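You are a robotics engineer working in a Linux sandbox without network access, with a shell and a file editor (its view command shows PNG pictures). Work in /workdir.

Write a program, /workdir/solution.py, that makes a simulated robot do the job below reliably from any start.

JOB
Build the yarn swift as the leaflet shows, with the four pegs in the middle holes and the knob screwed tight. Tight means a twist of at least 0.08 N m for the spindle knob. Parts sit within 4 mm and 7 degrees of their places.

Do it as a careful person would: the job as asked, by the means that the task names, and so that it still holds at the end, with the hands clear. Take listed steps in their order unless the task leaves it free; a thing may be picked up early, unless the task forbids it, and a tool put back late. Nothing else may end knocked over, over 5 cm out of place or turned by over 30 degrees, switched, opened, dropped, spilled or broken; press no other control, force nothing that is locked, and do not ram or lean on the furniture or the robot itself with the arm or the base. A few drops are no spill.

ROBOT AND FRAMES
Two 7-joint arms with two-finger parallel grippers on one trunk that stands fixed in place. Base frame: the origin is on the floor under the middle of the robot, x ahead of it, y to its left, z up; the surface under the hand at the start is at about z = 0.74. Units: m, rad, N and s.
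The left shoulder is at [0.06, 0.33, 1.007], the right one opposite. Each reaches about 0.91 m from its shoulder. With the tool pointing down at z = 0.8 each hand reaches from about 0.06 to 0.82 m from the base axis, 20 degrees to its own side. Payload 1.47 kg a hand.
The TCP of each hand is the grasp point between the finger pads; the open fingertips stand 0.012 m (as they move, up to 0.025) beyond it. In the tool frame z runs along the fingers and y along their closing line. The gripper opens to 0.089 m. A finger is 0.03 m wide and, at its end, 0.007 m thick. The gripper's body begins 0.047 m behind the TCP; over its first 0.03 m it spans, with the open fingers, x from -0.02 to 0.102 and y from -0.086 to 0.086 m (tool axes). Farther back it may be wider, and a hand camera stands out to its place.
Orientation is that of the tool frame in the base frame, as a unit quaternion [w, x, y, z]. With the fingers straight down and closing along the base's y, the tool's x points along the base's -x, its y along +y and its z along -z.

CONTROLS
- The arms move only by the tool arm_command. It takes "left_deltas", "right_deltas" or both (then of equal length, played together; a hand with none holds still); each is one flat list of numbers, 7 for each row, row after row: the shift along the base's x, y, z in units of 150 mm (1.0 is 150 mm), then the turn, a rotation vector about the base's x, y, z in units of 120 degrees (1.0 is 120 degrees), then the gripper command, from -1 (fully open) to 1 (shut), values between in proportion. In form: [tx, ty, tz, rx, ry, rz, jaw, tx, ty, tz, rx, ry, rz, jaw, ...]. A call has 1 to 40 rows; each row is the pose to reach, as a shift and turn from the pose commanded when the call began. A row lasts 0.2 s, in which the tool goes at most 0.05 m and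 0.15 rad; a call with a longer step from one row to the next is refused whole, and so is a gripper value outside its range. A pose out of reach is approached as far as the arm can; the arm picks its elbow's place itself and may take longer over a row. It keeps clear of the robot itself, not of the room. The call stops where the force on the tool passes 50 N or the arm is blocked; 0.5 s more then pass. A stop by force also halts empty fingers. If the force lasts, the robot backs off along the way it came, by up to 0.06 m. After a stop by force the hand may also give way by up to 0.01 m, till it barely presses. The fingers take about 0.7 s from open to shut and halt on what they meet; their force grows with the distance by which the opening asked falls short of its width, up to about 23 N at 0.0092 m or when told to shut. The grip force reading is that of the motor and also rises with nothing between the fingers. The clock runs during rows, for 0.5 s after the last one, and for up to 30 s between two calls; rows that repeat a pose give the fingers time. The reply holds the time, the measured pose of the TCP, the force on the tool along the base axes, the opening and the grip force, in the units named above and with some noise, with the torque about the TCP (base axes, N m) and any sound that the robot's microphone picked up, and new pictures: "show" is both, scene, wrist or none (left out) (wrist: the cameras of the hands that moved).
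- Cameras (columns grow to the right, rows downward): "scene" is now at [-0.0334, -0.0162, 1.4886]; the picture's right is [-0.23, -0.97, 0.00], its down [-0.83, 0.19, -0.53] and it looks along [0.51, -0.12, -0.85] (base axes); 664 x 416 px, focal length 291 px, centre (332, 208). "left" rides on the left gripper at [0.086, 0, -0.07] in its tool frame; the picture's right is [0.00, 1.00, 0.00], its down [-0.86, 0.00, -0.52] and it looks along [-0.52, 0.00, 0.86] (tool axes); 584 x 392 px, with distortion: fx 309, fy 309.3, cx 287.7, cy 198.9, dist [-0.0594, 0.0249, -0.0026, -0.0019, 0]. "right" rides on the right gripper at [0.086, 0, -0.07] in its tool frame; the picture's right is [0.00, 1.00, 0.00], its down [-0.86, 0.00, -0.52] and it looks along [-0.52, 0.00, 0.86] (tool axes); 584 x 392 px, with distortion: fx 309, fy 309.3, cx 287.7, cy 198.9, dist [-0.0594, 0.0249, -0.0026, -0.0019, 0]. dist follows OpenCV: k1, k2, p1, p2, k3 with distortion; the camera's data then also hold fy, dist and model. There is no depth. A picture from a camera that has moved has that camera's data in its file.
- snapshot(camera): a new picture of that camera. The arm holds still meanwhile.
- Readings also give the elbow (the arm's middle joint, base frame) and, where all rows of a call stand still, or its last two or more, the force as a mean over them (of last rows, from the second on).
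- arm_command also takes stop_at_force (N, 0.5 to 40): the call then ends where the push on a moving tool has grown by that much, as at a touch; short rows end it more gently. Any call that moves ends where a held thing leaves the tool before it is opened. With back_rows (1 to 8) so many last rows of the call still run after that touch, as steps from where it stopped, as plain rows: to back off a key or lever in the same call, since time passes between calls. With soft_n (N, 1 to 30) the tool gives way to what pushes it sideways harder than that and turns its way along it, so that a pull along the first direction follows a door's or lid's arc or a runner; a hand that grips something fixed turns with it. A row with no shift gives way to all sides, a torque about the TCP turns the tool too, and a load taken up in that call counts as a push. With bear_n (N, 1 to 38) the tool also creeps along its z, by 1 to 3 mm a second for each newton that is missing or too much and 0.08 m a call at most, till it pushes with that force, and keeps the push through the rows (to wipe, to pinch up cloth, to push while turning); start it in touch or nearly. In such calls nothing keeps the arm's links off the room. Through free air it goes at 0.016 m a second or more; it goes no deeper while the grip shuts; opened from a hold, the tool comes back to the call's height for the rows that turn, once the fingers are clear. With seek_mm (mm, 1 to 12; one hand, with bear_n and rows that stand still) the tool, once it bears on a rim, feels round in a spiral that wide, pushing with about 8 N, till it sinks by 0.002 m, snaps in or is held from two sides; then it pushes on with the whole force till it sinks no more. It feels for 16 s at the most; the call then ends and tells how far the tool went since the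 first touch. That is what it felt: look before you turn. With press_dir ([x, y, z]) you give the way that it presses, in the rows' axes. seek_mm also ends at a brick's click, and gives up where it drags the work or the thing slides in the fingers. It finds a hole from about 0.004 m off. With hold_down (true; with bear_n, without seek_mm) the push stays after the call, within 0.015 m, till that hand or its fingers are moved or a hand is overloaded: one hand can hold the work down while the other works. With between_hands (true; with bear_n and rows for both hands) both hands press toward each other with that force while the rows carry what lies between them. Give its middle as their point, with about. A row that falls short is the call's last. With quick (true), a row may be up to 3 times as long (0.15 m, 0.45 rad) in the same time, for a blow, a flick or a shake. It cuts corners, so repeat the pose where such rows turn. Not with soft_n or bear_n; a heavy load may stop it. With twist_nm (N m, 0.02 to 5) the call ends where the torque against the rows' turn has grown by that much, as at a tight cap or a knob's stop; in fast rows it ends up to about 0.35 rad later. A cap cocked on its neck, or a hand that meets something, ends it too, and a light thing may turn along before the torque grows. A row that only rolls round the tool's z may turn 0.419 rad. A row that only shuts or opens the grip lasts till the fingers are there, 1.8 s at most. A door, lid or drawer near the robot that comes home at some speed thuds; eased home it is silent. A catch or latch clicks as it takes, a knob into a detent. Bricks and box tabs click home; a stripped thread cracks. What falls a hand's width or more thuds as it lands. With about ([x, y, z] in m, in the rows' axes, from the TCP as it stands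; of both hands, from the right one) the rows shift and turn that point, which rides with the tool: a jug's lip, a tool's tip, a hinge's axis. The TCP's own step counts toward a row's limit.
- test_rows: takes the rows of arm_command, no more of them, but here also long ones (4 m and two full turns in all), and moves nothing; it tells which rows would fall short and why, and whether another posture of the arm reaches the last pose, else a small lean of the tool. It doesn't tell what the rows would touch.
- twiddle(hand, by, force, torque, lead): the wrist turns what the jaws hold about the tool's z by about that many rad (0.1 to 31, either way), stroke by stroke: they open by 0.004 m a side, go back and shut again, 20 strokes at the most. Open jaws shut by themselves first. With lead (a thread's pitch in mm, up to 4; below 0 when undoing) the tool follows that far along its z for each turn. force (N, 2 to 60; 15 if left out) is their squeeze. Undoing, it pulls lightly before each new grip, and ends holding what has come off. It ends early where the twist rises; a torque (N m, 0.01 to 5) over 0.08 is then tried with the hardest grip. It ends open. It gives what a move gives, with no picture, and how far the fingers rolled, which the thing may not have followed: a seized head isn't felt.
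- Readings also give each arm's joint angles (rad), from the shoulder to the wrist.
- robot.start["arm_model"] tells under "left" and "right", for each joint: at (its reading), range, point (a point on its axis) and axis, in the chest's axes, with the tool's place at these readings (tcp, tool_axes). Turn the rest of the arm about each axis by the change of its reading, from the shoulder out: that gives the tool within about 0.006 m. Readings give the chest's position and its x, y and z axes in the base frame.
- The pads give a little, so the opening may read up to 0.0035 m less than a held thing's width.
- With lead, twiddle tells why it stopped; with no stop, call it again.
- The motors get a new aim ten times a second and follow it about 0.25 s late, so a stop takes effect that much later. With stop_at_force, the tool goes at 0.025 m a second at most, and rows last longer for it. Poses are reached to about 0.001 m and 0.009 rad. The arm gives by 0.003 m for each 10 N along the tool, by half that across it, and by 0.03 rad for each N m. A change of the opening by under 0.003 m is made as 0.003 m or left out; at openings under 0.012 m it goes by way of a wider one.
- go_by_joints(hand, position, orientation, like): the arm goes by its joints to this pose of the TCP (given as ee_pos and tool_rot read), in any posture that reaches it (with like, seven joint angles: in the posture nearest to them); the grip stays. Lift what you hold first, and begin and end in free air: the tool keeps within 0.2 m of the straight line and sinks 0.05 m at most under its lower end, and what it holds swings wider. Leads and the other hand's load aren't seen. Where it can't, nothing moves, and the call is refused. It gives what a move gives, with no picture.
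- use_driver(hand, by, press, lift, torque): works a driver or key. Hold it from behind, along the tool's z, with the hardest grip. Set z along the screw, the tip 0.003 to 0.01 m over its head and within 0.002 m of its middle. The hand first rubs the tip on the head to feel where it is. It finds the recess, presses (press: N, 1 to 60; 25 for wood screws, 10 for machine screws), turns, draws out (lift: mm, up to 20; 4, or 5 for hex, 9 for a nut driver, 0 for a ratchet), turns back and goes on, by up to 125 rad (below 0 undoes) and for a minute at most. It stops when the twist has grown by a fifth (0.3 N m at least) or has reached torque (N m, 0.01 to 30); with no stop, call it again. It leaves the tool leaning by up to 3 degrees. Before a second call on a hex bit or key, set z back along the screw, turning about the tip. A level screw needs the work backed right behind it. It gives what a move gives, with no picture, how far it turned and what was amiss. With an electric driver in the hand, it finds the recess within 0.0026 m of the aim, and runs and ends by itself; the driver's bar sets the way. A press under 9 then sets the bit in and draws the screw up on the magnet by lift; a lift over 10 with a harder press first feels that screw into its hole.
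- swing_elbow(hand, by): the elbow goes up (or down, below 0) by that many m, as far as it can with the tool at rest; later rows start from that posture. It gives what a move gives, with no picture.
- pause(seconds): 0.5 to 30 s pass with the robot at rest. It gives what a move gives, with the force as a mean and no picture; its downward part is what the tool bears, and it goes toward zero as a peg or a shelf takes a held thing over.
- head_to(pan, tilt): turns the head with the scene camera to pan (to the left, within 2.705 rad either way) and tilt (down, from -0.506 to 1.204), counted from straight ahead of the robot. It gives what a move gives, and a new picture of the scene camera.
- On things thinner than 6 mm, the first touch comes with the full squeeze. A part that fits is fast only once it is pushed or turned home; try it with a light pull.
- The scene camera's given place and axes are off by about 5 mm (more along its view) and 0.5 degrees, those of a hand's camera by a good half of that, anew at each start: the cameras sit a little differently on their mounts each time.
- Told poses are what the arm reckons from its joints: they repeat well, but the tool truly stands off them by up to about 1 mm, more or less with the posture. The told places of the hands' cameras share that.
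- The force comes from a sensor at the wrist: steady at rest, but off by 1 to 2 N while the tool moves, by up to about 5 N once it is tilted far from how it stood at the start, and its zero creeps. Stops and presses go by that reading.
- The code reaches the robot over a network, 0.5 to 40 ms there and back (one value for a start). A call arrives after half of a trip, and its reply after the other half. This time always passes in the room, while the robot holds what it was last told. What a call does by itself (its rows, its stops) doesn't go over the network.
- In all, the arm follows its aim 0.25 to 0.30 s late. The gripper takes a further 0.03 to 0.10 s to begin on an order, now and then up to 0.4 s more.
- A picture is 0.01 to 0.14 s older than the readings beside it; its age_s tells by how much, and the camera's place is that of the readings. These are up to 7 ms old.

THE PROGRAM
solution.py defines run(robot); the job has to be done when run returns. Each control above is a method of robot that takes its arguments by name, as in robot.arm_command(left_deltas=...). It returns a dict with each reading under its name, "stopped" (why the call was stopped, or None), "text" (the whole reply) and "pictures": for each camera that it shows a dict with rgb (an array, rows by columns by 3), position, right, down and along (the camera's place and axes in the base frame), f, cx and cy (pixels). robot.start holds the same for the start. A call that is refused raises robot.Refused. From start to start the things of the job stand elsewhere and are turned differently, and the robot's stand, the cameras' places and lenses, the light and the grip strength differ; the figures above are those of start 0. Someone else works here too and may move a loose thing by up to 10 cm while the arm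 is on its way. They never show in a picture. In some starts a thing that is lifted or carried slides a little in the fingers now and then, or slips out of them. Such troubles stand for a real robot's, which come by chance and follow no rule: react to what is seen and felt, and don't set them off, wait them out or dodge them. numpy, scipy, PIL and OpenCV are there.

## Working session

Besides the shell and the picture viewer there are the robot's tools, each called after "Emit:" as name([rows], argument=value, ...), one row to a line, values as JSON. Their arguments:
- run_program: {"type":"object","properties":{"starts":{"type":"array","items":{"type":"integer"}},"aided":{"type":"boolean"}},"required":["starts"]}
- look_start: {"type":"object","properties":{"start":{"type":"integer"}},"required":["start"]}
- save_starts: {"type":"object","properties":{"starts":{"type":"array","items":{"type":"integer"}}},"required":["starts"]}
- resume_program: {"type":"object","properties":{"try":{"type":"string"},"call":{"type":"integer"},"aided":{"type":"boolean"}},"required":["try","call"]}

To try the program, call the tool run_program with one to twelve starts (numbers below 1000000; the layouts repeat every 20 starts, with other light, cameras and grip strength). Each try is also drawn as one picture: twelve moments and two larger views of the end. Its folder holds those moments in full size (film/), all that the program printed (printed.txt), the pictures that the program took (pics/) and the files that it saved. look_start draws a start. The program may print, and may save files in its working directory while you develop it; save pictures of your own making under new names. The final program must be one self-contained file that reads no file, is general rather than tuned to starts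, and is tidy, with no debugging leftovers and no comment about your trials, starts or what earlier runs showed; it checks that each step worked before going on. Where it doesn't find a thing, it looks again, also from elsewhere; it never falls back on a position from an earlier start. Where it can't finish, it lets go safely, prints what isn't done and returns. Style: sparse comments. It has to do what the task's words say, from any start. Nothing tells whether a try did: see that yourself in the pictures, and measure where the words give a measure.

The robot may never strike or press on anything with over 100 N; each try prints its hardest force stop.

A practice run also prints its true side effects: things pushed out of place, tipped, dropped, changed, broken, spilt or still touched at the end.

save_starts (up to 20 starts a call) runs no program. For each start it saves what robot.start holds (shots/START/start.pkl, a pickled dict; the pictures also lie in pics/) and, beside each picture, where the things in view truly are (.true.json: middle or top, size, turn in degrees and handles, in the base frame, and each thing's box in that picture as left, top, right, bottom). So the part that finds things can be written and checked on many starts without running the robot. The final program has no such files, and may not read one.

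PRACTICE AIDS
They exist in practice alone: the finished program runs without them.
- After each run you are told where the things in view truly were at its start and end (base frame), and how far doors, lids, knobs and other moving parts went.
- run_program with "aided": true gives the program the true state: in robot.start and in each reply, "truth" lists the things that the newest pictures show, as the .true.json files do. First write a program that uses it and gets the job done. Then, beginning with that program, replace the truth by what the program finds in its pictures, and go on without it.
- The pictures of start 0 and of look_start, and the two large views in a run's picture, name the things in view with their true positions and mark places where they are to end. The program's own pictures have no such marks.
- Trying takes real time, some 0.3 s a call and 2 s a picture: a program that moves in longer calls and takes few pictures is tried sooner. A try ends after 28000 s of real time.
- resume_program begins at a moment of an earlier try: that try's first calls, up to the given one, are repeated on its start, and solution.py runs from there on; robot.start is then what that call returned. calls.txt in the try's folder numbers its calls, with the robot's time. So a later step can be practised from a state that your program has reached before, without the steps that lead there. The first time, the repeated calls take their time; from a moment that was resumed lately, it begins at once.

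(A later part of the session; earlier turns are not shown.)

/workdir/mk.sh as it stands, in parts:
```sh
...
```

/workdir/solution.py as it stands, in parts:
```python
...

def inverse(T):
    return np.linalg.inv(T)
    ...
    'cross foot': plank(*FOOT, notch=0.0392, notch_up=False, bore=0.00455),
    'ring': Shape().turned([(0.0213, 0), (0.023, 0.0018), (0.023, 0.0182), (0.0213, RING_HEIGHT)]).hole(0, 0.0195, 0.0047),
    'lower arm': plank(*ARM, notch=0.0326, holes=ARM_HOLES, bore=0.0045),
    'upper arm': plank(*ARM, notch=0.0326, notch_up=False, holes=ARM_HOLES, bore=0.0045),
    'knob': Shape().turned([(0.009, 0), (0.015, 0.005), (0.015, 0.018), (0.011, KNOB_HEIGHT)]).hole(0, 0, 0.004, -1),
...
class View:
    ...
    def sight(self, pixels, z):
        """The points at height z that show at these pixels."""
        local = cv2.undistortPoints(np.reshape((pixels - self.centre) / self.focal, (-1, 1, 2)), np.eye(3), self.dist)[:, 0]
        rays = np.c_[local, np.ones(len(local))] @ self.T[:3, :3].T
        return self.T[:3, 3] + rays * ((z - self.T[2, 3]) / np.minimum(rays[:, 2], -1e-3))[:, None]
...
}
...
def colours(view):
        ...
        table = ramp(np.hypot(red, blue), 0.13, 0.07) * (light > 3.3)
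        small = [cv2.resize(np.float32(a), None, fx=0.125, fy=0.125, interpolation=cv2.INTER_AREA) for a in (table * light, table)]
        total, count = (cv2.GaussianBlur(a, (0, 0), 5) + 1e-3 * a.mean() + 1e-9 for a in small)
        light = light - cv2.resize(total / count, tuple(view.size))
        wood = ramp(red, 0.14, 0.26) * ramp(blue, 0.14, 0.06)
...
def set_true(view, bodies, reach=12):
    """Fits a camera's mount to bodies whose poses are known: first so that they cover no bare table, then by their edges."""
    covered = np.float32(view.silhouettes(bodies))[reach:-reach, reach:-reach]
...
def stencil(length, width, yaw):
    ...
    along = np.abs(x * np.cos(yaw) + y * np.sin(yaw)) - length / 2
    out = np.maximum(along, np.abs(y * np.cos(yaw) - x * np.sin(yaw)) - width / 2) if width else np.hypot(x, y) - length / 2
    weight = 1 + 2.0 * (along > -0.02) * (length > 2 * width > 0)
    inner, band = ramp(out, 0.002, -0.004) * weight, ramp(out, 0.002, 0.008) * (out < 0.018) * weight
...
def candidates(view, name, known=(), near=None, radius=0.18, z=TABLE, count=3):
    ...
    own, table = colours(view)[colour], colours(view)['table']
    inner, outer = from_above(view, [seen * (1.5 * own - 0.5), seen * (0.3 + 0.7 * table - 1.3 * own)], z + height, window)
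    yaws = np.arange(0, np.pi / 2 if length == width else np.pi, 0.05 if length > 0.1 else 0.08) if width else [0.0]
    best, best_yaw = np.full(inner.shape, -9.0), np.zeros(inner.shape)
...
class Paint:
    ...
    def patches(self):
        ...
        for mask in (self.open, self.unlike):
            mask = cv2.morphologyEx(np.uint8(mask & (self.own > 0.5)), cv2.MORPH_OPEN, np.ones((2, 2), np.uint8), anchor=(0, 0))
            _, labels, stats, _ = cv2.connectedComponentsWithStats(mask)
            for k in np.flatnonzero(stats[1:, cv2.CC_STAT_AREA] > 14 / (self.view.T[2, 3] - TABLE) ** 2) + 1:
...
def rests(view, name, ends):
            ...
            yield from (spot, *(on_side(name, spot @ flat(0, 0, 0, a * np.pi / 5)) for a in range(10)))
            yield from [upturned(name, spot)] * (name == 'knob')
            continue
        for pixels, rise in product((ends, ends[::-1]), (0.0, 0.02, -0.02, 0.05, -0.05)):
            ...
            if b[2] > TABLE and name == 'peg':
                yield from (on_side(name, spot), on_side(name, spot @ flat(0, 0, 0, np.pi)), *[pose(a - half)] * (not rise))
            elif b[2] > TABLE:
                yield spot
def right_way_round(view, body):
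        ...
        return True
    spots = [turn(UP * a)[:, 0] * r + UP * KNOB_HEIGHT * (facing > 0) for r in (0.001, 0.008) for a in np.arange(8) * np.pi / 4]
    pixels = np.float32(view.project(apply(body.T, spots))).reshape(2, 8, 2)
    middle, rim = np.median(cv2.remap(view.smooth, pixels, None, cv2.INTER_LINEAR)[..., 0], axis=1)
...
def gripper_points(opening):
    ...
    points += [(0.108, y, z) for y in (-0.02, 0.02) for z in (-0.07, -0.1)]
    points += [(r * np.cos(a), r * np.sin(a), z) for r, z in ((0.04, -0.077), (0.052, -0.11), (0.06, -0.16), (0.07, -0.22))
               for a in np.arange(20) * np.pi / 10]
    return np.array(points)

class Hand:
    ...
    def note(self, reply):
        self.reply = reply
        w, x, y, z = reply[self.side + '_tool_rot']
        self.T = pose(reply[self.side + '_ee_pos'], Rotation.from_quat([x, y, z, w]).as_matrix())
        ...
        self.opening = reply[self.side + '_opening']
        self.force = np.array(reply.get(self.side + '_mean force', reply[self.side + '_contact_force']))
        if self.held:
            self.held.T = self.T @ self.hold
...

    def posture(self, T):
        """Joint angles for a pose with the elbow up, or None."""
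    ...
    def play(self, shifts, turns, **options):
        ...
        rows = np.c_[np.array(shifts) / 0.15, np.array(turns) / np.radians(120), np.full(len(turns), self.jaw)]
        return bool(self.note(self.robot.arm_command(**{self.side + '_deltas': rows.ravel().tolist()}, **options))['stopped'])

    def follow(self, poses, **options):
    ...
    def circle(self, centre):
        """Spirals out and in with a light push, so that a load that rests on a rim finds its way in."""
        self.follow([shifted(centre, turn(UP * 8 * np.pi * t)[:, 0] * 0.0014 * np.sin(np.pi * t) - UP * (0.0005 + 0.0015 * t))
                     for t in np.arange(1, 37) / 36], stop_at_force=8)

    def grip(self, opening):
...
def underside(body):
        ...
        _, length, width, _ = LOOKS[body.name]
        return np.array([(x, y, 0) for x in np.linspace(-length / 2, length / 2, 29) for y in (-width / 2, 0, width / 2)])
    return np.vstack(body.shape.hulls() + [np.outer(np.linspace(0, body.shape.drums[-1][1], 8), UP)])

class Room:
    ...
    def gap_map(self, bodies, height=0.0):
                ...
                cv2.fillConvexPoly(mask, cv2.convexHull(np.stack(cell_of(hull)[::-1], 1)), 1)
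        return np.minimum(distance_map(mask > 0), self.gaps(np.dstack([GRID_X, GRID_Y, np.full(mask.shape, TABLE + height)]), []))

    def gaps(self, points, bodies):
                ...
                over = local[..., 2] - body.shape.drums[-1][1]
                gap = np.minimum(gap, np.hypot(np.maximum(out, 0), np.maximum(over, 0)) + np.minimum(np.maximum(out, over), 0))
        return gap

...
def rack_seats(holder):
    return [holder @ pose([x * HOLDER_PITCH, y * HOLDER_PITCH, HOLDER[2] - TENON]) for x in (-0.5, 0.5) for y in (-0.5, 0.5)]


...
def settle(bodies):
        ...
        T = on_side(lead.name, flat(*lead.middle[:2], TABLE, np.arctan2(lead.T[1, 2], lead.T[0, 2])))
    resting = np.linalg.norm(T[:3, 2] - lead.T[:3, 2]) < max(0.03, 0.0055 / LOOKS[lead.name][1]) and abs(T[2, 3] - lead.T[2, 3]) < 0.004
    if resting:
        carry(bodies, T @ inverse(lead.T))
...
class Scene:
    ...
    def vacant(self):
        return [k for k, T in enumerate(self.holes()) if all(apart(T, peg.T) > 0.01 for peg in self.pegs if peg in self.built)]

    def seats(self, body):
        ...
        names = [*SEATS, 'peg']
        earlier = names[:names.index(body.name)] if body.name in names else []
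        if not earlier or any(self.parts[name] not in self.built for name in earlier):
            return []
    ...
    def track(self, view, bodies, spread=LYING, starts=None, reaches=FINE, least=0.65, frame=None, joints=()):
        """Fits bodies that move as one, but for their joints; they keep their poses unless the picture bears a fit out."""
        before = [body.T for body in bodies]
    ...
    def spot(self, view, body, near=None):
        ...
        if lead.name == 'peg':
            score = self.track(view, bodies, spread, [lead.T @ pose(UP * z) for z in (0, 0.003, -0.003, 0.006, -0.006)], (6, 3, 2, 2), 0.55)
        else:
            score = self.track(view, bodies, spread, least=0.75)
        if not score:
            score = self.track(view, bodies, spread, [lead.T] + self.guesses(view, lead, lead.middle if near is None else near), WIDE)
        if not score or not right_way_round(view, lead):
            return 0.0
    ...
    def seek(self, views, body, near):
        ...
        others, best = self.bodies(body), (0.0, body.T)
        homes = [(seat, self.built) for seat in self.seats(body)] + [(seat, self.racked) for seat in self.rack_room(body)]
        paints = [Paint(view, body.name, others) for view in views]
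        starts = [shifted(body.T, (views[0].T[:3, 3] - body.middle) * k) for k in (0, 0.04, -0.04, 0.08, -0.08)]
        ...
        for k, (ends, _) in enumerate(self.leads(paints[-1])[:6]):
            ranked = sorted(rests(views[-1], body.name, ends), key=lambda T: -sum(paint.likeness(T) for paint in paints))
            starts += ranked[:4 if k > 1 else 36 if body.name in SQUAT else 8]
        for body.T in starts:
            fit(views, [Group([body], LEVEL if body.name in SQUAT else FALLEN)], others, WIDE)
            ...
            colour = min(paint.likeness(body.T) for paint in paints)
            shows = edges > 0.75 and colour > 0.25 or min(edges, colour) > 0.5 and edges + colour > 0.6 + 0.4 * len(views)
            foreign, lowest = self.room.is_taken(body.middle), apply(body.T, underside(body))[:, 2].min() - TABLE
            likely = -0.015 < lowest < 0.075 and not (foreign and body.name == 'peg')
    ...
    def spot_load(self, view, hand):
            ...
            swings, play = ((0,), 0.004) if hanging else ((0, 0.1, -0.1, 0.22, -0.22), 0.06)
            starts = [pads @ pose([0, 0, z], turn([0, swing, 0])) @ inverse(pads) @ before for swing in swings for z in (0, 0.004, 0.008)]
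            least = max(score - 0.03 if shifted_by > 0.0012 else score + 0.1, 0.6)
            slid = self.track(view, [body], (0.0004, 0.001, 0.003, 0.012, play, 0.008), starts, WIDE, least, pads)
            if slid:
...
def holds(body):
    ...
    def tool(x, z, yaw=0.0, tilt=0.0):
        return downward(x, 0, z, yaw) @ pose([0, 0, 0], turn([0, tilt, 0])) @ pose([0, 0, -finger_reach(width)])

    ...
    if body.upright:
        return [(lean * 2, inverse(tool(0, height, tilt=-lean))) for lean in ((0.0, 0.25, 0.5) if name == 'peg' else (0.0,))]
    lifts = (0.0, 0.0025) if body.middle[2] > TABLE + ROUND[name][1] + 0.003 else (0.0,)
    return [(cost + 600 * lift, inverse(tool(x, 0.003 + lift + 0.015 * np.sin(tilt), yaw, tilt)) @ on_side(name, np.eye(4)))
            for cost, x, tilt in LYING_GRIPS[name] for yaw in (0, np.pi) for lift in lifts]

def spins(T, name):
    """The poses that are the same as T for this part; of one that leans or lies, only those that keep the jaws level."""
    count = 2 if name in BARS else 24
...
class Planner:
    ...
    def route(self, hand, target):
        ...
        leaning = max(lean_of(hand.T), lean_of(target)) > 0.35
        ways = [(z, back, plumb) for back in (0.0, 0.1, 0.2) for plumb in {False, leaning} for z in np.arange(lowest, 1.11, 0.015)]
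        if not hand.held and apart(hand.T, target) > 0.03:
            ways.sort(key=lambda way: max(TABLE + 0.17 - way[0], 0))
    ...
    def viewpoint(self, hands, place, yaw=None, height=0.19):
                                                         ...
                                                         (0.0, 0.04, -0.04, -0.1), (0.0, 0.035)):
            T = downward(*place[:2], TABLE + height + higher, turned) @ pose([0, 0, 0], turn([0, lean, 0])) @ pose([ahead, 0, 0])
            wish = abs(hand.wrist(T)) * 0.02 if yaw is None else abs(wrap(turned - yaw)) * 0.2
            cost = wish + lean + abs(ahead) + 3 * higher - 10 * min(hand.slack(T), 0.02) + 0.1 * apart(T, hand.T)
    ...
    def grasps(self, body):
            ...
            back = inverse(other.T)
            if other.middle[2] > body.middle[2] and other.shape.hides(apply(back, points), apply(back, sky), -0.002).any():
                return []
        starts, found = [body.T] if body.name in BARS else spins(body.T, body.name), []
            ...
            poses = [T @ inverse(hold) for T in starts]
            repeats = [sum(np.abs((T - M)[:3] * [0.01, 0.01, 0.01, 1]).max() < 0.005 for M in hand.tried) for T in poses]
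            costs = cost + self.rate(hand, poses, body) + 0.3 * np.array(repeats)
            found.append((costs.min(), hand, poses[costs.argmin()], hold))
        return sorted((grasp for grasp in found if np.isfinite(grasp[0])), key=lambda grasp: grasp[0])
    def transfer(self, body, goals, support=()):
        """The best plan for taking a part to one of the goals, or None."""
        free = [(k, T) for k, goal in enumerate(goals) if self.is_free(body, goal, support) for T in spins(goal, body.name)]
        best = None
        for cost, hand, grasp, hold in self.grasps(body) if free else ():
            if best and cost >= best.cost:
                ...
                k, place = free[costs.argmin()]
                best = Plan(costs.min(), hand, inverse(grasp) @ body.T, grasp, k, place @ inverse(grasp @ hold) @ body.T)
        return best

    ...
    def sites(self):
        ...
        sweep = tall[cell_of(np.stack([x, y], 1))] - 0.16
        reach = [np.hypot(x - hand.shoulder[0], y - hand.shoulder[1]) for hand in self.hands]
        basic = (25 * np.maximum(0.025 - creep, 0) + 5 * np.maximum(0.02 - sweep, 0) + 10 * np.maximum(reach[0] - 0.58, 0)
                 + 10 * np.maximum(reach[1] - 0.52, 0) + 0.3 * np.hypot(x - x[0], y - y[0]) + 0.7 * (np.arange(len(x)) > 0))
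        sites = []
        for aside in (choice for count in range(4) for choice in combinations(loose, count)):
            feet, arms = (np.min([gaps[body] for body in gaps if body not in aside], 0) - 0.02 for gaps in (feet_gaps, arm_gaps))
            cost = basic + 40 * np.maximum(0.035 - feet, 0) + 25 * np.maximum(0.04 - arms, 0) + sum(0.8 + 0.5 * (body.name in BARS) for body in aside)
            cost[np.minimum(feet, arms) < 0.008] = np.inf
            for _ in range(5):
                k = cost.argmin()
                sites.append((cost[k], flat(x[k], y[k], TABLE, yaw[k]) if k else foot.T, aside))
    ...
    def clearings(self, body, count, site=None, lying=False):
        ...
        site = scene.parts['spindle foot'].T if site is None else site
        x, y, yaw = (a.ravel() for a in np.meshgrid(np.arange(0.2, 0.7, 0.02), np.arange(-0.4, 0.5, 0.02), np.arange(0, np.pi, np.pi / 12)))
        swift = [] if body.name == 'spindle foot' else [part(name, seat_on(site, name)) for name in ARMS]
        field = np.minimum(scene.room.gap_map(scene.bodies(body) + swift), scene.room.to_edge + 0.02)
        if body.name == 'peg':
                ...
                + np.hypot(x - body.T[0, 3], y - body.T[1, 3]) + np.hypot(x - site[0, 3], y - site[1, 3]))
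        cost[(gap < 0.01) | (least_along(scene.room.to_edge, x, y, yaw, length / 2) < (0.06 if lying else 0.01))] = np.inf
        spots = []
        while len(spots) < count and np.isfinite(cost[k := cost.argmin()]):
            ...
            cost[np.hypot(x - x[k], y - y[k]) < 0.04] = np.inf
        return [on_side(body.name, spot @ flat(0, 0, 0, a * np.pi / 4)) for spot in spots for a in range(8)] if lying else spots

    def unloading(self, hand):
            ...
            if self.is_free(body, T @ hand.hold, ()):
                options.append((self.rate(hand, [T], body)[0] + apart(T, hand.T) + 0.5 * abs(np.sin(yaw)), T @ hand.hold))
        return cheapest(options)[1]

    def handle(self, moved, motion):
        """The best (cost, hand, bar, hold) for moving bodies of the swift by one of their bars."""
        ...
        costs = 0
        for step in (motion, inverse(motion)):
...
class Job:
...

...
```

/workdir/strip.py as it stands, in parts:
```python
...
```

```bash
cd /workdir && rm -rf src_034 && cp -r src src_034 && cat > e14.py <<'E'
from ed import *
sub("""    'ring': Shape().turned([(0.0213, 0), (0.023, 0.0018), (0.023, 0.0182), (0.0213, RING_HEIGHT)]).hole(0, 0.0195, 0.0047),
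""", """    'ring': Shape().turned([(0.0213, 0), (0.023, 0.0018), (0.023, 0.0182),
                            (0.0213, RING_HEIGHT)]).hole(0, 0.0195, 0.0047),
""")
sub("""        local = cv2.undistortPoints(np.reshape((pixels - self.centre) / self.focal, (-1, 1, 2)), np.eye(3), self.dist)[:, 0]
""", """        bent = np.reshape((pixels - self.centre) / self.focal, (-1, 1, 2))
        local = cv2.undistortPoints(bent, np.eye(3), self.dist)[:, 0]
""")
sub("""        small = [cv2.resize(np.float32(a), None, fx=0.125, fy=0.125, interpolation=cv2.INTER_AREA) for a in (table * light, table)]
""", """        small = [cv2.resize(np.float32(a), None, fx=0.125, fy=0.125, interpolation=cv2.INTER_AREA)
                 for a in (table * light, table)]
""")
sub('''"""Fits a camera's mount to bodies whose poses are known: first so that they cover no bare table, then by their edges."""''',
    '''"""Fits a camera's mount to known bodies: first so that they cover no bare table, then by their edges."""''')
sub("""    out = np.maximum(along, np.abs(y * np.cos(yaw) - x * np.sin(yaw)) - width / 2) if width else np.hypot(x, y) - length / 2
""", """    across = np.abs(y * np.cos(yaw) - x * np.sin(yaw)) - width / 2
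    out = np.maximum(along, across) if width else np.hypot(x, y) - length / 2
""")
sub("""    inner, outer = from_above(view, [seen * (1.5 * own - 0.5), seen * (0.3 + 0.7 * table - 1.3 * own)], z + height, window)
""", """    evidence = [seen * (1.5 * own - 0.5), seen * (0.3 + 0.7 * table - 1.3 * own)]
    inner, outer = from_above(view, evidence, z + height, window)
""")
sub("""            mask = cv2.morphologyEx(np.uint8(mask & (self.own > 0.5)), cv2.MORPH_OPEN, np.ones((2, 2), np.uint8), anchor=(0, 0))
""", """            mask = np.uint8(mask & (self.own > 0.5))
            mask = cv2.morphologyEx(mask, cv2.MORPH_OPEN, np.ones((2, 2), np.uint8), anchor=(0, 0))
""")
sub("""                yield from (on_side(name, spot), on_side(name, spot @ flat(0, 0, 0, np.pi)), *[pose(a - half)] * (not rise))
""", """                yield from (on_side(name, spot), on_side(name, spot @ flat(0, 0, 0, np.pi)))
                if not rise:
                    yield pose(a - half)
""")
sub("""            yield from [upturned(name, spot)] * (name == 'knob')
""", """            if name == 'knob':
                yield upturned(name, spot)
""")
sub("""    spots = [turn(UP * a)[:, 0] * r + UP * KNOB_HEIGHT * (facing > 0) for r in (0.001, 0.008) for a in np.arange(8) * np.pi / 4]
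""", """    end = UP * KNOB_HEIGHT * (facing > 0)
    spots = [end + turn(UP * a)[:, 0] * r for r in (0.001, 0.008) for a in np.arange(8) * np.pi / 4]
""")
sub("""    points += [(r * np.cos(a), r * np.sin(a), z) for r, z in ((0.04, -0.077), (0.052, -0.11), (0.06, -0.16), (0.07, -0.22))
               for a in np.arange(20) * np.pi / 10]
""", """    wrist = ((0.04, -0.077), (0.052, -0.11), (0.06, -0.16), (0.07, -0.22))
    points += [(r * np.cos(a), r * np.sin(a), z) for r, z in wrist for a in np.arange(20) * np.pi / 10]
""")
sub("""        return bool(self.note(self.robot.arm_command(**{self.side + '_deltas': rows.ravel().tolist()}, **options))['stopped'])
""", """        reply = self.robot.arm_command(**{self.side + '_deltas': rows.ravel().tolist()}, **options)
        return bool(self.note(reply)['stopped'])
""")
sub("""        self.follow([shifted(centre, turn(UP * 8 * np.pi * t)[:, 0] * 0.0014 * np.sin(np.pi * t) - UP * (0.0005 + 0.0015 * t))
                     for t in np.arange(1, 37) / 36], stop_at_force=8)
""", """        spiral = [turn(UP * 8 * np.pi * t)[:, 0] * 0.0014 * np.sin(np.pi * t) - UP * (0.0005 + 0.0015 * t)
                  for t in np.arange(1, 37) / 36]
        self.follow([shifted(centre, shift) for shift in spiral], stop_at_force=8)
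""")
sub("""        self.reply = reply
""", "")
sub("""        self.force = np.array(reply.get(self.side + '_mean force', reply[self.side + '_contact_force']))
""", "")
sub("log('lowered', left * 1000, hand.force, bool(hand.reply['stopped']))", "log('lowered', left * 1000)")
sub("log('twist', best, hand.force, hand.T[:3, 3] * 1000)", "log('twist', best, hand.T[:3, 3] * 1000)")
sub("""        return np.array([(x, y, 0) for x in np.linspace(-length / 2, length / 2, 29) for y in (-width / 2, 0, width / 2)])
""", """        return np.array(list(product(np.linspace(-length / 2, length / 2, 29), (-width / 2, 0, width / 2), [0])))
""")
sub("""        return np.minimum(distance_map(mask > 0), self.gaps(np.dstack([GRID_X, GRID_Y, np.full(mask.shape, TABLE + height)]), []))
""", """        level = np.dstack([GRID_X, GRID_Y, np.full(mask.shape, TABLE + height)])
        return np.minimum(distance_map(mask > 0), self.gaps(level, []))
""")
sub("""                gap = np.minimum(gap, np.hypot(np.maximum(out, 0), np.maximum(over, 0)) + np.minimum(np.maximum(out, over), 0))
""", """                inside = np.minimum(np.maximum(out, over), 0)
                gap = np.minimum(gap, np.hypot(np.maximum(out, 0), np.maximum(over, 0)) + inside)
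""")
sub("""    return [holder @ pose([x * HOLDER_PITCH, y * HOLDER_PITCH, HOLDER[2] - TENON]) for x in (-0.5, 0.5) for y in (-0.5, 0.5)]
""", """    sides = (-HOLDER_PITCH / 2, HOLDER_PITCH / 2)
    return [holder @ pose([x, y, HOLDER[2] - TENON]) for x in sides for y in sides]
""")
sub("""    resting = np.linalg.norm(T[:3, 2] - lead.T[:3, 2]) < max(0.03, 0.0055 / LOOKS[lead.name][1]) and abs(T[2, 3] - lead.T[2, 3]) < 0.004
""", """    level = np.linalg.norm(T[:3, 2] - lead.T[:3, 2]) < max(0.03, 0.0055 / LOOKS[lead.name][1])
    resting = level and abs(T[2, 3] - lead.T[2, 3]) < 0.004
""")
sub("""        return [k for k, T in enumerate(self.holes()) if all(apart(T, peg.T) > 0.01 for peg in self.pegs if peg in self.built)]
""", """        planted = [peg for peg in self.pegs if peg in self.built]
        return [k for k, T in enumerate(self.holes()) if all(apart(T, peg.T) > 0.01 for peg in planted)]
""")
sub("""        earlier = names[:names.index(body.name)] if body.name in names else []
""", """        earlier = names[:names.index(body.name)]
""")
sub('''"""Fits bodies that move as one, but for their joints; they keep their poses unless the picture bears a fit out."""''',
    '''"""Fits bodies that move as one, but for their joints; they stay put unless the picture bears a fit out."""''')
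sub("""            score = self.track(view, bodies, spread, [lead.T @ pose(UP * z) for z in (0, 0.003, -0.003, 0.006, -0.006)], (6, 3, 2, 2), 0.55)
""", """            starts = [lead.T @ pose(UP * z) for z in (0, 0.003, -0.003, 0.006, -0.006)]
            score = self.track(view, bodies, spread, starts, (6, 3, 2, 2), 0.55)
""")
sub("""            score = self.track(view, bodies, spread, [lead.T] + self.guesses(view, lead, lead.middle if near is None else near), WIDE)
""", """            starts = self.guesses(view, lead, lead.middle if near is None else near)
            score = self.track(view, bodies, spread, [lead.T] + starts, WIDE)
""")
sub("""        homes = [(seat, self.built) for seat in self.seats(body)] + [(seat, self.racked) for seat in self.rack_room(body)]
""", """        homes = [(T, self.built) for T in self.seats(body)] + [(T, self.racked) for T in self.rack_room(body)]
""")
sub("""            ranked = sorted(rests(views[-1], body.name, ends), key=lambda T: -sum(paint.likeness(T) for paint in paints))
""", """            ranked = sorted(rests(views[-1], body.name, ends),
                            key=lambda T: -sum(paint.likeness(T) for paint in paints))
""")
sub("""            shows = edges > 0.75 and colour > 0.25 or min(edges, colour) > 0.5 and edges + colour > 0.6 + 0.4 * len(views)
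""", """            shows = (edges > 0.75 and colour > 0.25
                     or min(edges, colour) > 0.5 and edges + colour > 0.6 + 0.4 * len(views))
""")
sub("""            starts = [pads @ pose([0, 0, z], turn([0, swing, 0])) @ inverse(pads) @ before for swing in swings for z in (0, 0.004, 0.008)]
""", """            starts = [pads @ pose([0, 0, z], turn([0, swing, 0])) @ inverse(pads) @ before
                      for swing in swings for z in (0, 0.004, 0.008)]
""")
sub("""        return [(lean * 2, inverse(tool(0, height, tilt=-lean))) for lean in ((0.0, 0.25, 0.5) if name == 'peg' else (0.0,))]
""", """        leans = (0.0, 0.25, 0.5) if name == 'peg' else (0.0,)
        return [(lean * 2, inverse(tool(0, height, tilt=-lean))) for lean in leans]
""")
sub("""    return [(cost + 600 * lift, inverse(tool(x, 0.003 + lift + 0.015 * np.sin(tilt), yaw, tilt)) @ on_side(name, np.eye(4)))
""", """    lying = on_side(name, np.eye(4))
    return [(cost + 600 * lift, inverse(tool(x, 0.003 + lift + 0.015 * np.sin(tilt), yaw, tilt)) @ lying)
""")
sub('''"""The poses that are the same as T for this part; of one that leans or lies, only those that keep the jaws level."""''',
    '''"""The poses that are the same as T for this part; if it leans or lies, only those that keep the jaws level."""''')
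sub("""        ways = [(z, back, plumb) for back in (0.0, 0.1, 0.2) for plumb in {False, leaning} for z in np.arange(lowest, 1.11, 0.015)]
""", """        heights = np.arange(lowest, 1.11, 0.015)
        ways = [(z, back, plumb) for back in (0.0, 0.1, 0.2) for plumb in {False, leaning} for z in heights]
""")
sub("""            T = downward(*place[:2], TABLE + height + higher, turned) @ pose([0, 0, 0], turn([0, lean, 0])) @ pose([ahead, 0, 0])
""", """            T = downward(*place[:2], TABLE + height + higher, turned) @ tilted(lean) @ pose([ahead, 0, 0])
""")
sub("""downward(x, 0, z, yaw) @ pose([0, 0, 0], turn([0, tilt, 0])) @""", """downward(x, 0, z, yaw) @ tilted(tilt) @""")
sub("""def inverse(T):""", """def tilted(angle):
    return pose([0, 0, 0], turn([0, angle, 0]))


def inverse(T):""")
sub("""            if other.middle[2] > body.middle[2] and other.shape.hides(apply(back, points), apply(back, sky), -0.002).any():
""", """            covered = other.shape.hides(apply(back, points), apply(back, sky), -0.002)
            if other.middle[2] > body.middle[2] and covered.any():
""")
sub("""            repeats = [sum(np.abs((T - M)[:3] * [0.01, 0.01, 0.01, 1]).max() < 0.005 for M in hand.tried) for T in poses]
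            costs = cost + self.rate(hand, poses, body) + 0.3 * np.array(repeats)
""", """            costs = cost + self.rate(hand, poses, body) + [0.3 * hand.repeats(T) for T in poses]
""")
sub("""    def posture(self, T):""", """    def repeats(self, grasp):
        return sum(np.abs((grasp - T)[:3] * [0.01, 0.01, 0.01, 1]).max() < 0.005 for T in self.tried)

    def posture(self, T):""")
sub("""        free = [(k, T) for k, goal in enumerate(goals) if self.is_free(body, goal, support) for T in spins(goal, body.name)]
""", """        free = [(k, T) for k, goal in enumerate(goals) if self.is_free(body, goal, support)
                for T in spins(goal, body.name)]
""")
sub("""                best = Plan(costs.min(), hand, inverse(grasp) @ body.T, grasp, k, place @ inverse(grasp @ hold) @ body.T)
""", """                place = place @ inverse(grasp @ hold) @ body.T
                best = Plan(costs.min(), hand, inverse(grasp) @ body.T, grasp, k, place)
""")
sub("""        reach = [np.hypot(x - hand.shoulder[0], y - hand.shoulder[1]) for hand in self.hands]
        basic = (25 * np.maximum(0.025 - creep, 0) + 5 * np.maximum(0.02 - sweep, 0) + 10 * np.maximum(reach[0] - 0.58, 0)
                 + 10 * np.maximum(reach[1] - 0.52, 0) + 0.3 * np.hypot(x - x[0], y - y[0]) + 0.7 * (np.arange(len(x)) > 0))
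""", """        left, right = (np.hypot(x - hand.shoulder[0], y - hand.shoulder[1]) for hand in self.hands)
        basic = (25 * np.maximum(0.025 - creep, 0) + 5 * np.maximum(0.02 - sweep, 0)
                 + 10 * np.maximum(left - 0.58, 0) + 10 * np.maximum(right - 0.52, 0)
                 + 0.3 * np.hypot(x - x[0], y - y[0]) + 0.7 * (np.arange(len(x)) > 0))
""")
sub("""            feet, arms = (np.min([gaps[body] for body in gaps if body not in aside], 0) - 0.02 for gaps in (feet_gaps, arm_gaps))
            cost = basic + 40 * np.maximum(0.035 - feet, 0) + 25 * np.maximum(0.04 - arms, 0) + sum(0.8 + 0.5 * (body.name in BARS) for body in aside)
""", """            feet, arms = (np.min([gaps[body] for body in gaps if body not in aside], 0) - 0.02
                          for gaps in (feet_gaps, arm_gaps))
            moving = sum(0.8 + 0.5 * (body.name in BARS) for body in aside)
            cost = basic + 40 * np.maximum(0.035 - feet, 0) + 25 * np.maximum(0.04 - arms, 0) + moving
""")
sub("""        x, y, yaw = (a.ravel() for a in np.meshgrid(np.arange(0.2, 0.7, 0.02), np.arange(-0.4, 0.5, 0.02), np.arange(0, np.pi, np.pi / 12)))
""", """        x, y, yaw = (a.ravel() for a in np.meshgrid(
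            np.arange(0.2, 0.7, 0.02), np.arange(-0.4, 0.5, 0.02), np.arange(0, np.pi, np.pi / 12)))
""")
sub("""        cost[(gap < 0.01) | (least_along(scene.room.to_edge, x, y, yaw, length / 2) < (0.06 if lying else 0.01))] = np.inf
""", """        to_edge = least_along(scene.room.to_edge, x, y, yaw, length / 2)
        cost[(gap < 0.01) | (to_edge < (0.06 if lying else 0.01))] = np.inf
""")
sub("""        return [on_side(body.name, spot @ flat(0, 0, 0, a * np.pi / 4)) for spot in spots for a in range(8)] if lying else spots
""", """        if lying:
            return [on_side(body.name, spot @ flat(0, 0, 0, a * np.pi / 4)) for spot in spots for a in range(8)]
        return spots
""")
sub("""                options.append((self.rate(hand, [T], body)[0] + apart(T, hand.T) + 0.5 * abs(np.sin(yaw)), T @ hand.hold))
""", """                cost = self.rate(hand, [T], body)[0] + apart(T, hand.T) + 0.5 * abs(np.sin(yaw))
                options.append((cost, T @ hand.hold))
""")
sub("""        ways = [(cost, hand, bar, hold) for hand in self.hands for bar in moved if bar.name in BARS for cost, hold in holds(bar)]
        costs = 0
""", """        bars = [body for body in moved if body.name in BARS]
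        ways = [(cost, hand, bar, hold) for hand in self.hands for bar in bars for cost, hold in holds(bar)]
        costs = np.zeros(len(ways))
""")
sub("""            costs += np.array([0.2 * cost + self.rate(hand, [bar.T @ inverse(hold)], bar)[0] for cost, hand, bar, hold in ways])
""", """            costs += [0.2 * cost + self.rate(hand, [bar.T @ inverse(hold)], bar)[0] for cost, hand, bar, hold in ways]
""")
sub("""        body = min(bars, key=lambda bar: abs(np.hypot(*(bar.T[:2, 3] - hand.shoulder[:2])) - 0.4) + 0.1 * (bar.name in FEET))
""", """        body = min(bars, key=lambda bar: abs(apart(bar.T, pose(hand.shoulder)) - 0.4) + 0.1 * (bar.name in FEET))
""")
sub("""        fit(views, [Group([body], (0.004, 0.004, 0, 0, 0, 0.03))], scene.bodies(body), (20, 16, 12, 8, 6, 4, 2.5, 2, 2), True)
""", """        fit(views, [Group([body], (0.004, 0.004, 0, 0, 0, 0.03))], scene.bodies(body),
            reaches=(20, 16, 12, 8, 6, 4, 2.5, 2, 2), with_mount=True)
""")
sub("""            views.append(self.look_at(place, yaw=yaw, height=height))
            scene.lose(body)
            scene.glance(views[-1])
            if scene.built and body not in scene.built and views[-1].inside(views[-1].project(scene.built[0].middle), 60):
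                scene.spot_swift(views[-1])
            if not scene.seek(views, body, place):
                return False
            if not scene.is_loose(body) or not views[-1].mount.sure:
                break
            hand = next(hand for hand in self.hands if hand.view is views[-1])
""", """            view = self.look_at(place, yaw=yaw, height=height)
            views.append(view)
            scene.lose(body)
            scene.glance(view)
            if scene.built and body not in scene.built and view.inside(view.project(scene.built[0].middle), 60):
                scene.spot_swift(view)
            if not scene.seek(views, body, place):
                return False
            if not scene.is_loose(body) or not view.mount.sure:
                break
            hand = next(hand for hand in self.hands if hand.view is view)
""")
sub('''"""Brings the held part to a height over its seat, seeing both in one picture; gives the tool's pose at the seat."""''',
    '''"""Brings the held part to a height over its seat, seeing both at once; gives the tool's pose at the seat."""''')
sub('''"""Turns the knob as far as the wrist goes; the push keeps the feet from turning along. Tells whether it got stiff."""''',
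    '''"""Turns the knob as far as the wrist goes, with a push that holds the feet; tells whether it got stiff."""''')
sub("""        hand = min(self.hands, key=lambda hand: self.planner.rate(hand, [grasp(hand, w) for w in np.linspace(-STROKE, STROKE, 9)], knob).max()
                   + apart(hand.T, knob.T))
""", """        def effort(hand):
            poses = [grasp(hand, wrist) for wrist in np.linspace(-STROKE, STROKE, 9)]
            return self.planner.rate(hand, poses, knob).max() + apart(hand.T, knob.T)

        hand = min(self.hands, key=effort)
""")
sub("""        pegs = sorted((peg for peg in scene.pegs if peg not in [*scene.built, *scene.lost]), key=lambda peg: (peg in scene.racked, peg.T[0, 3]))
""", """        pegs = [peg for peg in scene.pegs if peg not in [*scene.built, *scene.lost]]
        pegs.sort(key=lambda peg: (peg in scene.racked, peg.T[0, 3]))
""")
sub("""        for k in range(3):
            view = self.look_at(centre[:3, 3], yaw=yaw_of(nearest_turn(centre, flat(0, 0, 0, np.pi), np.pi / 2)) + (0.3, -1.2, 1.2)[k], height=0.24)
""", """        square = yaw_of(nearest_turn(centre, flat(0, 0, 0, np.pi), np.pi / 2))
        for k, turned in enumerate((0.3, -1.2, 1.2)):
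            view = self.look_at(centre[:3, 3], yaw=square + turned, height=0.24)
""")
sub("""        miss = np.mean([wrap(yaw_of(scene.parts[arm].T) - yaw_of(scene.parts[foot].T), np.pi) for arm, foot in zip(ARMS, FEET)])
""", """        yaws = {name: yaw_of(scene.parts[name].T) for name in BARS}
        miss = np.mean([wrap(yaws[arm] - yaws[foot], np.pi) for arm, foot in zip(ARMS, FEET)])
""")
sub("""            self.steer([body for body in scene.built if body.name in (*ARMS, 'peg')],
                       [scene.built[0].T @ flat(0, 0, 0, -miss * t) @ inverse(scene.built[0].T) for t in np.arange(1, 13) / 12])
""", """            centre = scene.built[0].T
            self.steer([body for body in scene.built if body.name in (*ARMS, 'peg')],
                       [centre @ flat(0, 0, 0, -miss * t) @ inverse(centre) for t in np.arange(1, 13) / 12])
""")
sub("# the camera tells least well how far ahead a peg's tip is, so later tries feel that way",
    "# the camera tells least well how far ahead a peg's tip is, so a peg that misses is nudged that way")
E
python3 e14.py && sh mk.sh final && awk 'length>120' solution.py; python3 unused.py; wc -l solution.py; cat off.py | head -30; grep -n "#" solution.py | grep -v -- "-----"
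```

```text
unused def run
1975 solution.py
import glob, json, sys, os, pickle
for n in sorted(glob.glob('/workdir/src/[a-z]_*.py')): exec(compile(open(n).read(), n, 'exec'))
np.set_printoptions(precision=3, suppress=True, linewidth=200)
def pic(path, mount=None, fingers=()):
    d = json.load(open(path + '.json')); d['rgb'] = cv2.imread(path + '.png')[..., ::-1].copy()
    return View(d, mount or Mount(), fingers)
def draw(view, bodies, others=(), k=2):
    im = cv2.resize(view.rgb[..., ::-1], None, fx=k, fy=k, interpolation=cv2.INTER_CUBIC)
    for b in bodies:
        p, px, n = view.edges(b, list(bodies) + list(others))
        if len(p) == 0: continue
        o, c = view.search(px, n, 2.5)
        for q, oo, cc in zip(px, o, c):
            cv2.circle(im, tuple(np.round(((q + 0.5) * k - 0.5) * 16).astype(int)), 18, (0, 255, 0) if abs(oo) < 0.6 and cc > 6 else (0, 255, 255) if abs(oo) < 1.2 and cc > 6 else (0, 0, 255), -1, cv2.LINE_AA, 4)
    return im
228:# length of a round part, and how it lies on its side: the height of its axis at the bottom end, and its slope
420:# colour, length, width (0 for a disc) and the height at which the outline is sought
639:        # the held part, its pose in the tool frame, and its pose before the camera when it was last known to sit fast
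641:        # poses that the arm fell short of, and grasps that were tried
860:# height of the underside above the table, and turn from the spindle foot
865:# how far a fit may shift and turn things
1128:            # a peg held from above hangs straight, and its dark top shows too little to tell a swing from a slide
1146:# width between the fingers, and how high on the part the fingertips are set
1149:# for a part on its side: cost, place along it, and tilt of the tool
1322:        # a loose part is in the way only of the bars that are laid before it
1745:        # the camera tells least well how far ahead a peg's tip is, so a peg that misses is nudged that way
```

```bash
cd /workdir && sed -i "s#'/workdir/src/\[a-z\]_\*.py'#'/workdir/%s/[a-z]_*.py' % os.environ.get('SRC', 'src')#" off.py && cat > t30.py <<'E'
from offjob import *
import off, re
off.log = lambda *w: None
def show(*a): print(*[np.round(x, 5).tolist() if isinstance(x, (np.ndarray, float, np.floating)) else x for x in a])
for run in ('031_start117', '033_start124', '031_start115', '033_start102'):
    n = int(run.split('start')[1]) % 20; txt = open('/workdir/runs/%s/log.txt' % run).read()
    c = int(re.search(r'#(\d+) \d+s step lay', txt).group(1)); job = load_job(run, c, n)
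    show([(b.name, np.round(T, 5)[:3].tolist()) for b, T in job.planner.preparations()])
    for c in map(int, re.findall(r'#(\d+) \d+s step (?:put the knob|set a peg)', txt)[:3]):
        job = load_job(run, c, n); sc, pl = job.scene, job.planner
        for b in [b for b in sc.bodies() if b not in sc.built and b.name != 'holder' and sc.seats(b)][:2]:
            p = pl.transfer(b, pl.goals(b), sc.built); show(b.name, *([p.cost, p.grasp, p.place] if p else []))
            show(np.array(pl.clearings(b, 2, lying=True))[:, :3].sum(0))
        show(pl.handle(sc.built, pose([0.01, 0, 0]))[0], pl.viewpoint(job.hands, np.array([.5, -.1, .74]))[1], pl.route(job.hands[0], downward(.5, .1, .85, 3))[0])
    for c in list(map(int, re.findall(r'#(\d+) \d+s sought 1', txt)))[:3]:
        job = load_job(run, c, n); sc = job.scene
        if sc.lost:
            b = sc.lost[0]; show(b.name, sc.seek([view_of(job, run, c)], b, b.middle), b.T)
    job = load_job(run, 0, n); sc = job.scene; sc.survey(view_of(job, run, 5)); show(np.array([b.T[:3, 3] for b in sc.bodies()]))
E
(SRC=src_034 python3 t30.py > v/o1.txt 2>&1 & SRC=src python3 t30.py > v/o2.txt 2>&1; wait); wc v/o1.txt v/o2.txt; cmp v/o1.txt v/o2.txt && echo same; tail -3 v/o2.txt | cut -c1-200; sh mk.sh
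```

```text
   65  1376 10559 v/o1.txt
   65  1376 10559 v/o2.txt
  130  2752 21118 total
same
upper arm 1.81443 [[-0.99663, -0.08205, 0.0, 0.56494], [0.08205, -0.99663, -0.0, 0.36514], [-0.0, -0.0, 1.0, 0.74], [0.0, 0.0, 0.0, 1.0]]
upper arm 1.81421 [[-0.99627, -0.08634, -0.0, 0.56443], [0.08634, -0.99627, 0.0, 0.3655], [0.0, 0.0, 1.0, 0.74], [0.0, 0.0, 0.0, 1.0]]
[[0.58943, 0.22346, 0.74], [0.49389, -0.08029, 0.74], [0.545, -0.1675, 0.74], [0.4082, 0.1514, 0.74], [0.56344, 0.36879, 0.74], [0.425, -0.21, 0.74], [0.6725, -0.1425, 0.74], [0.6445, -0.1705, 0.747],
```

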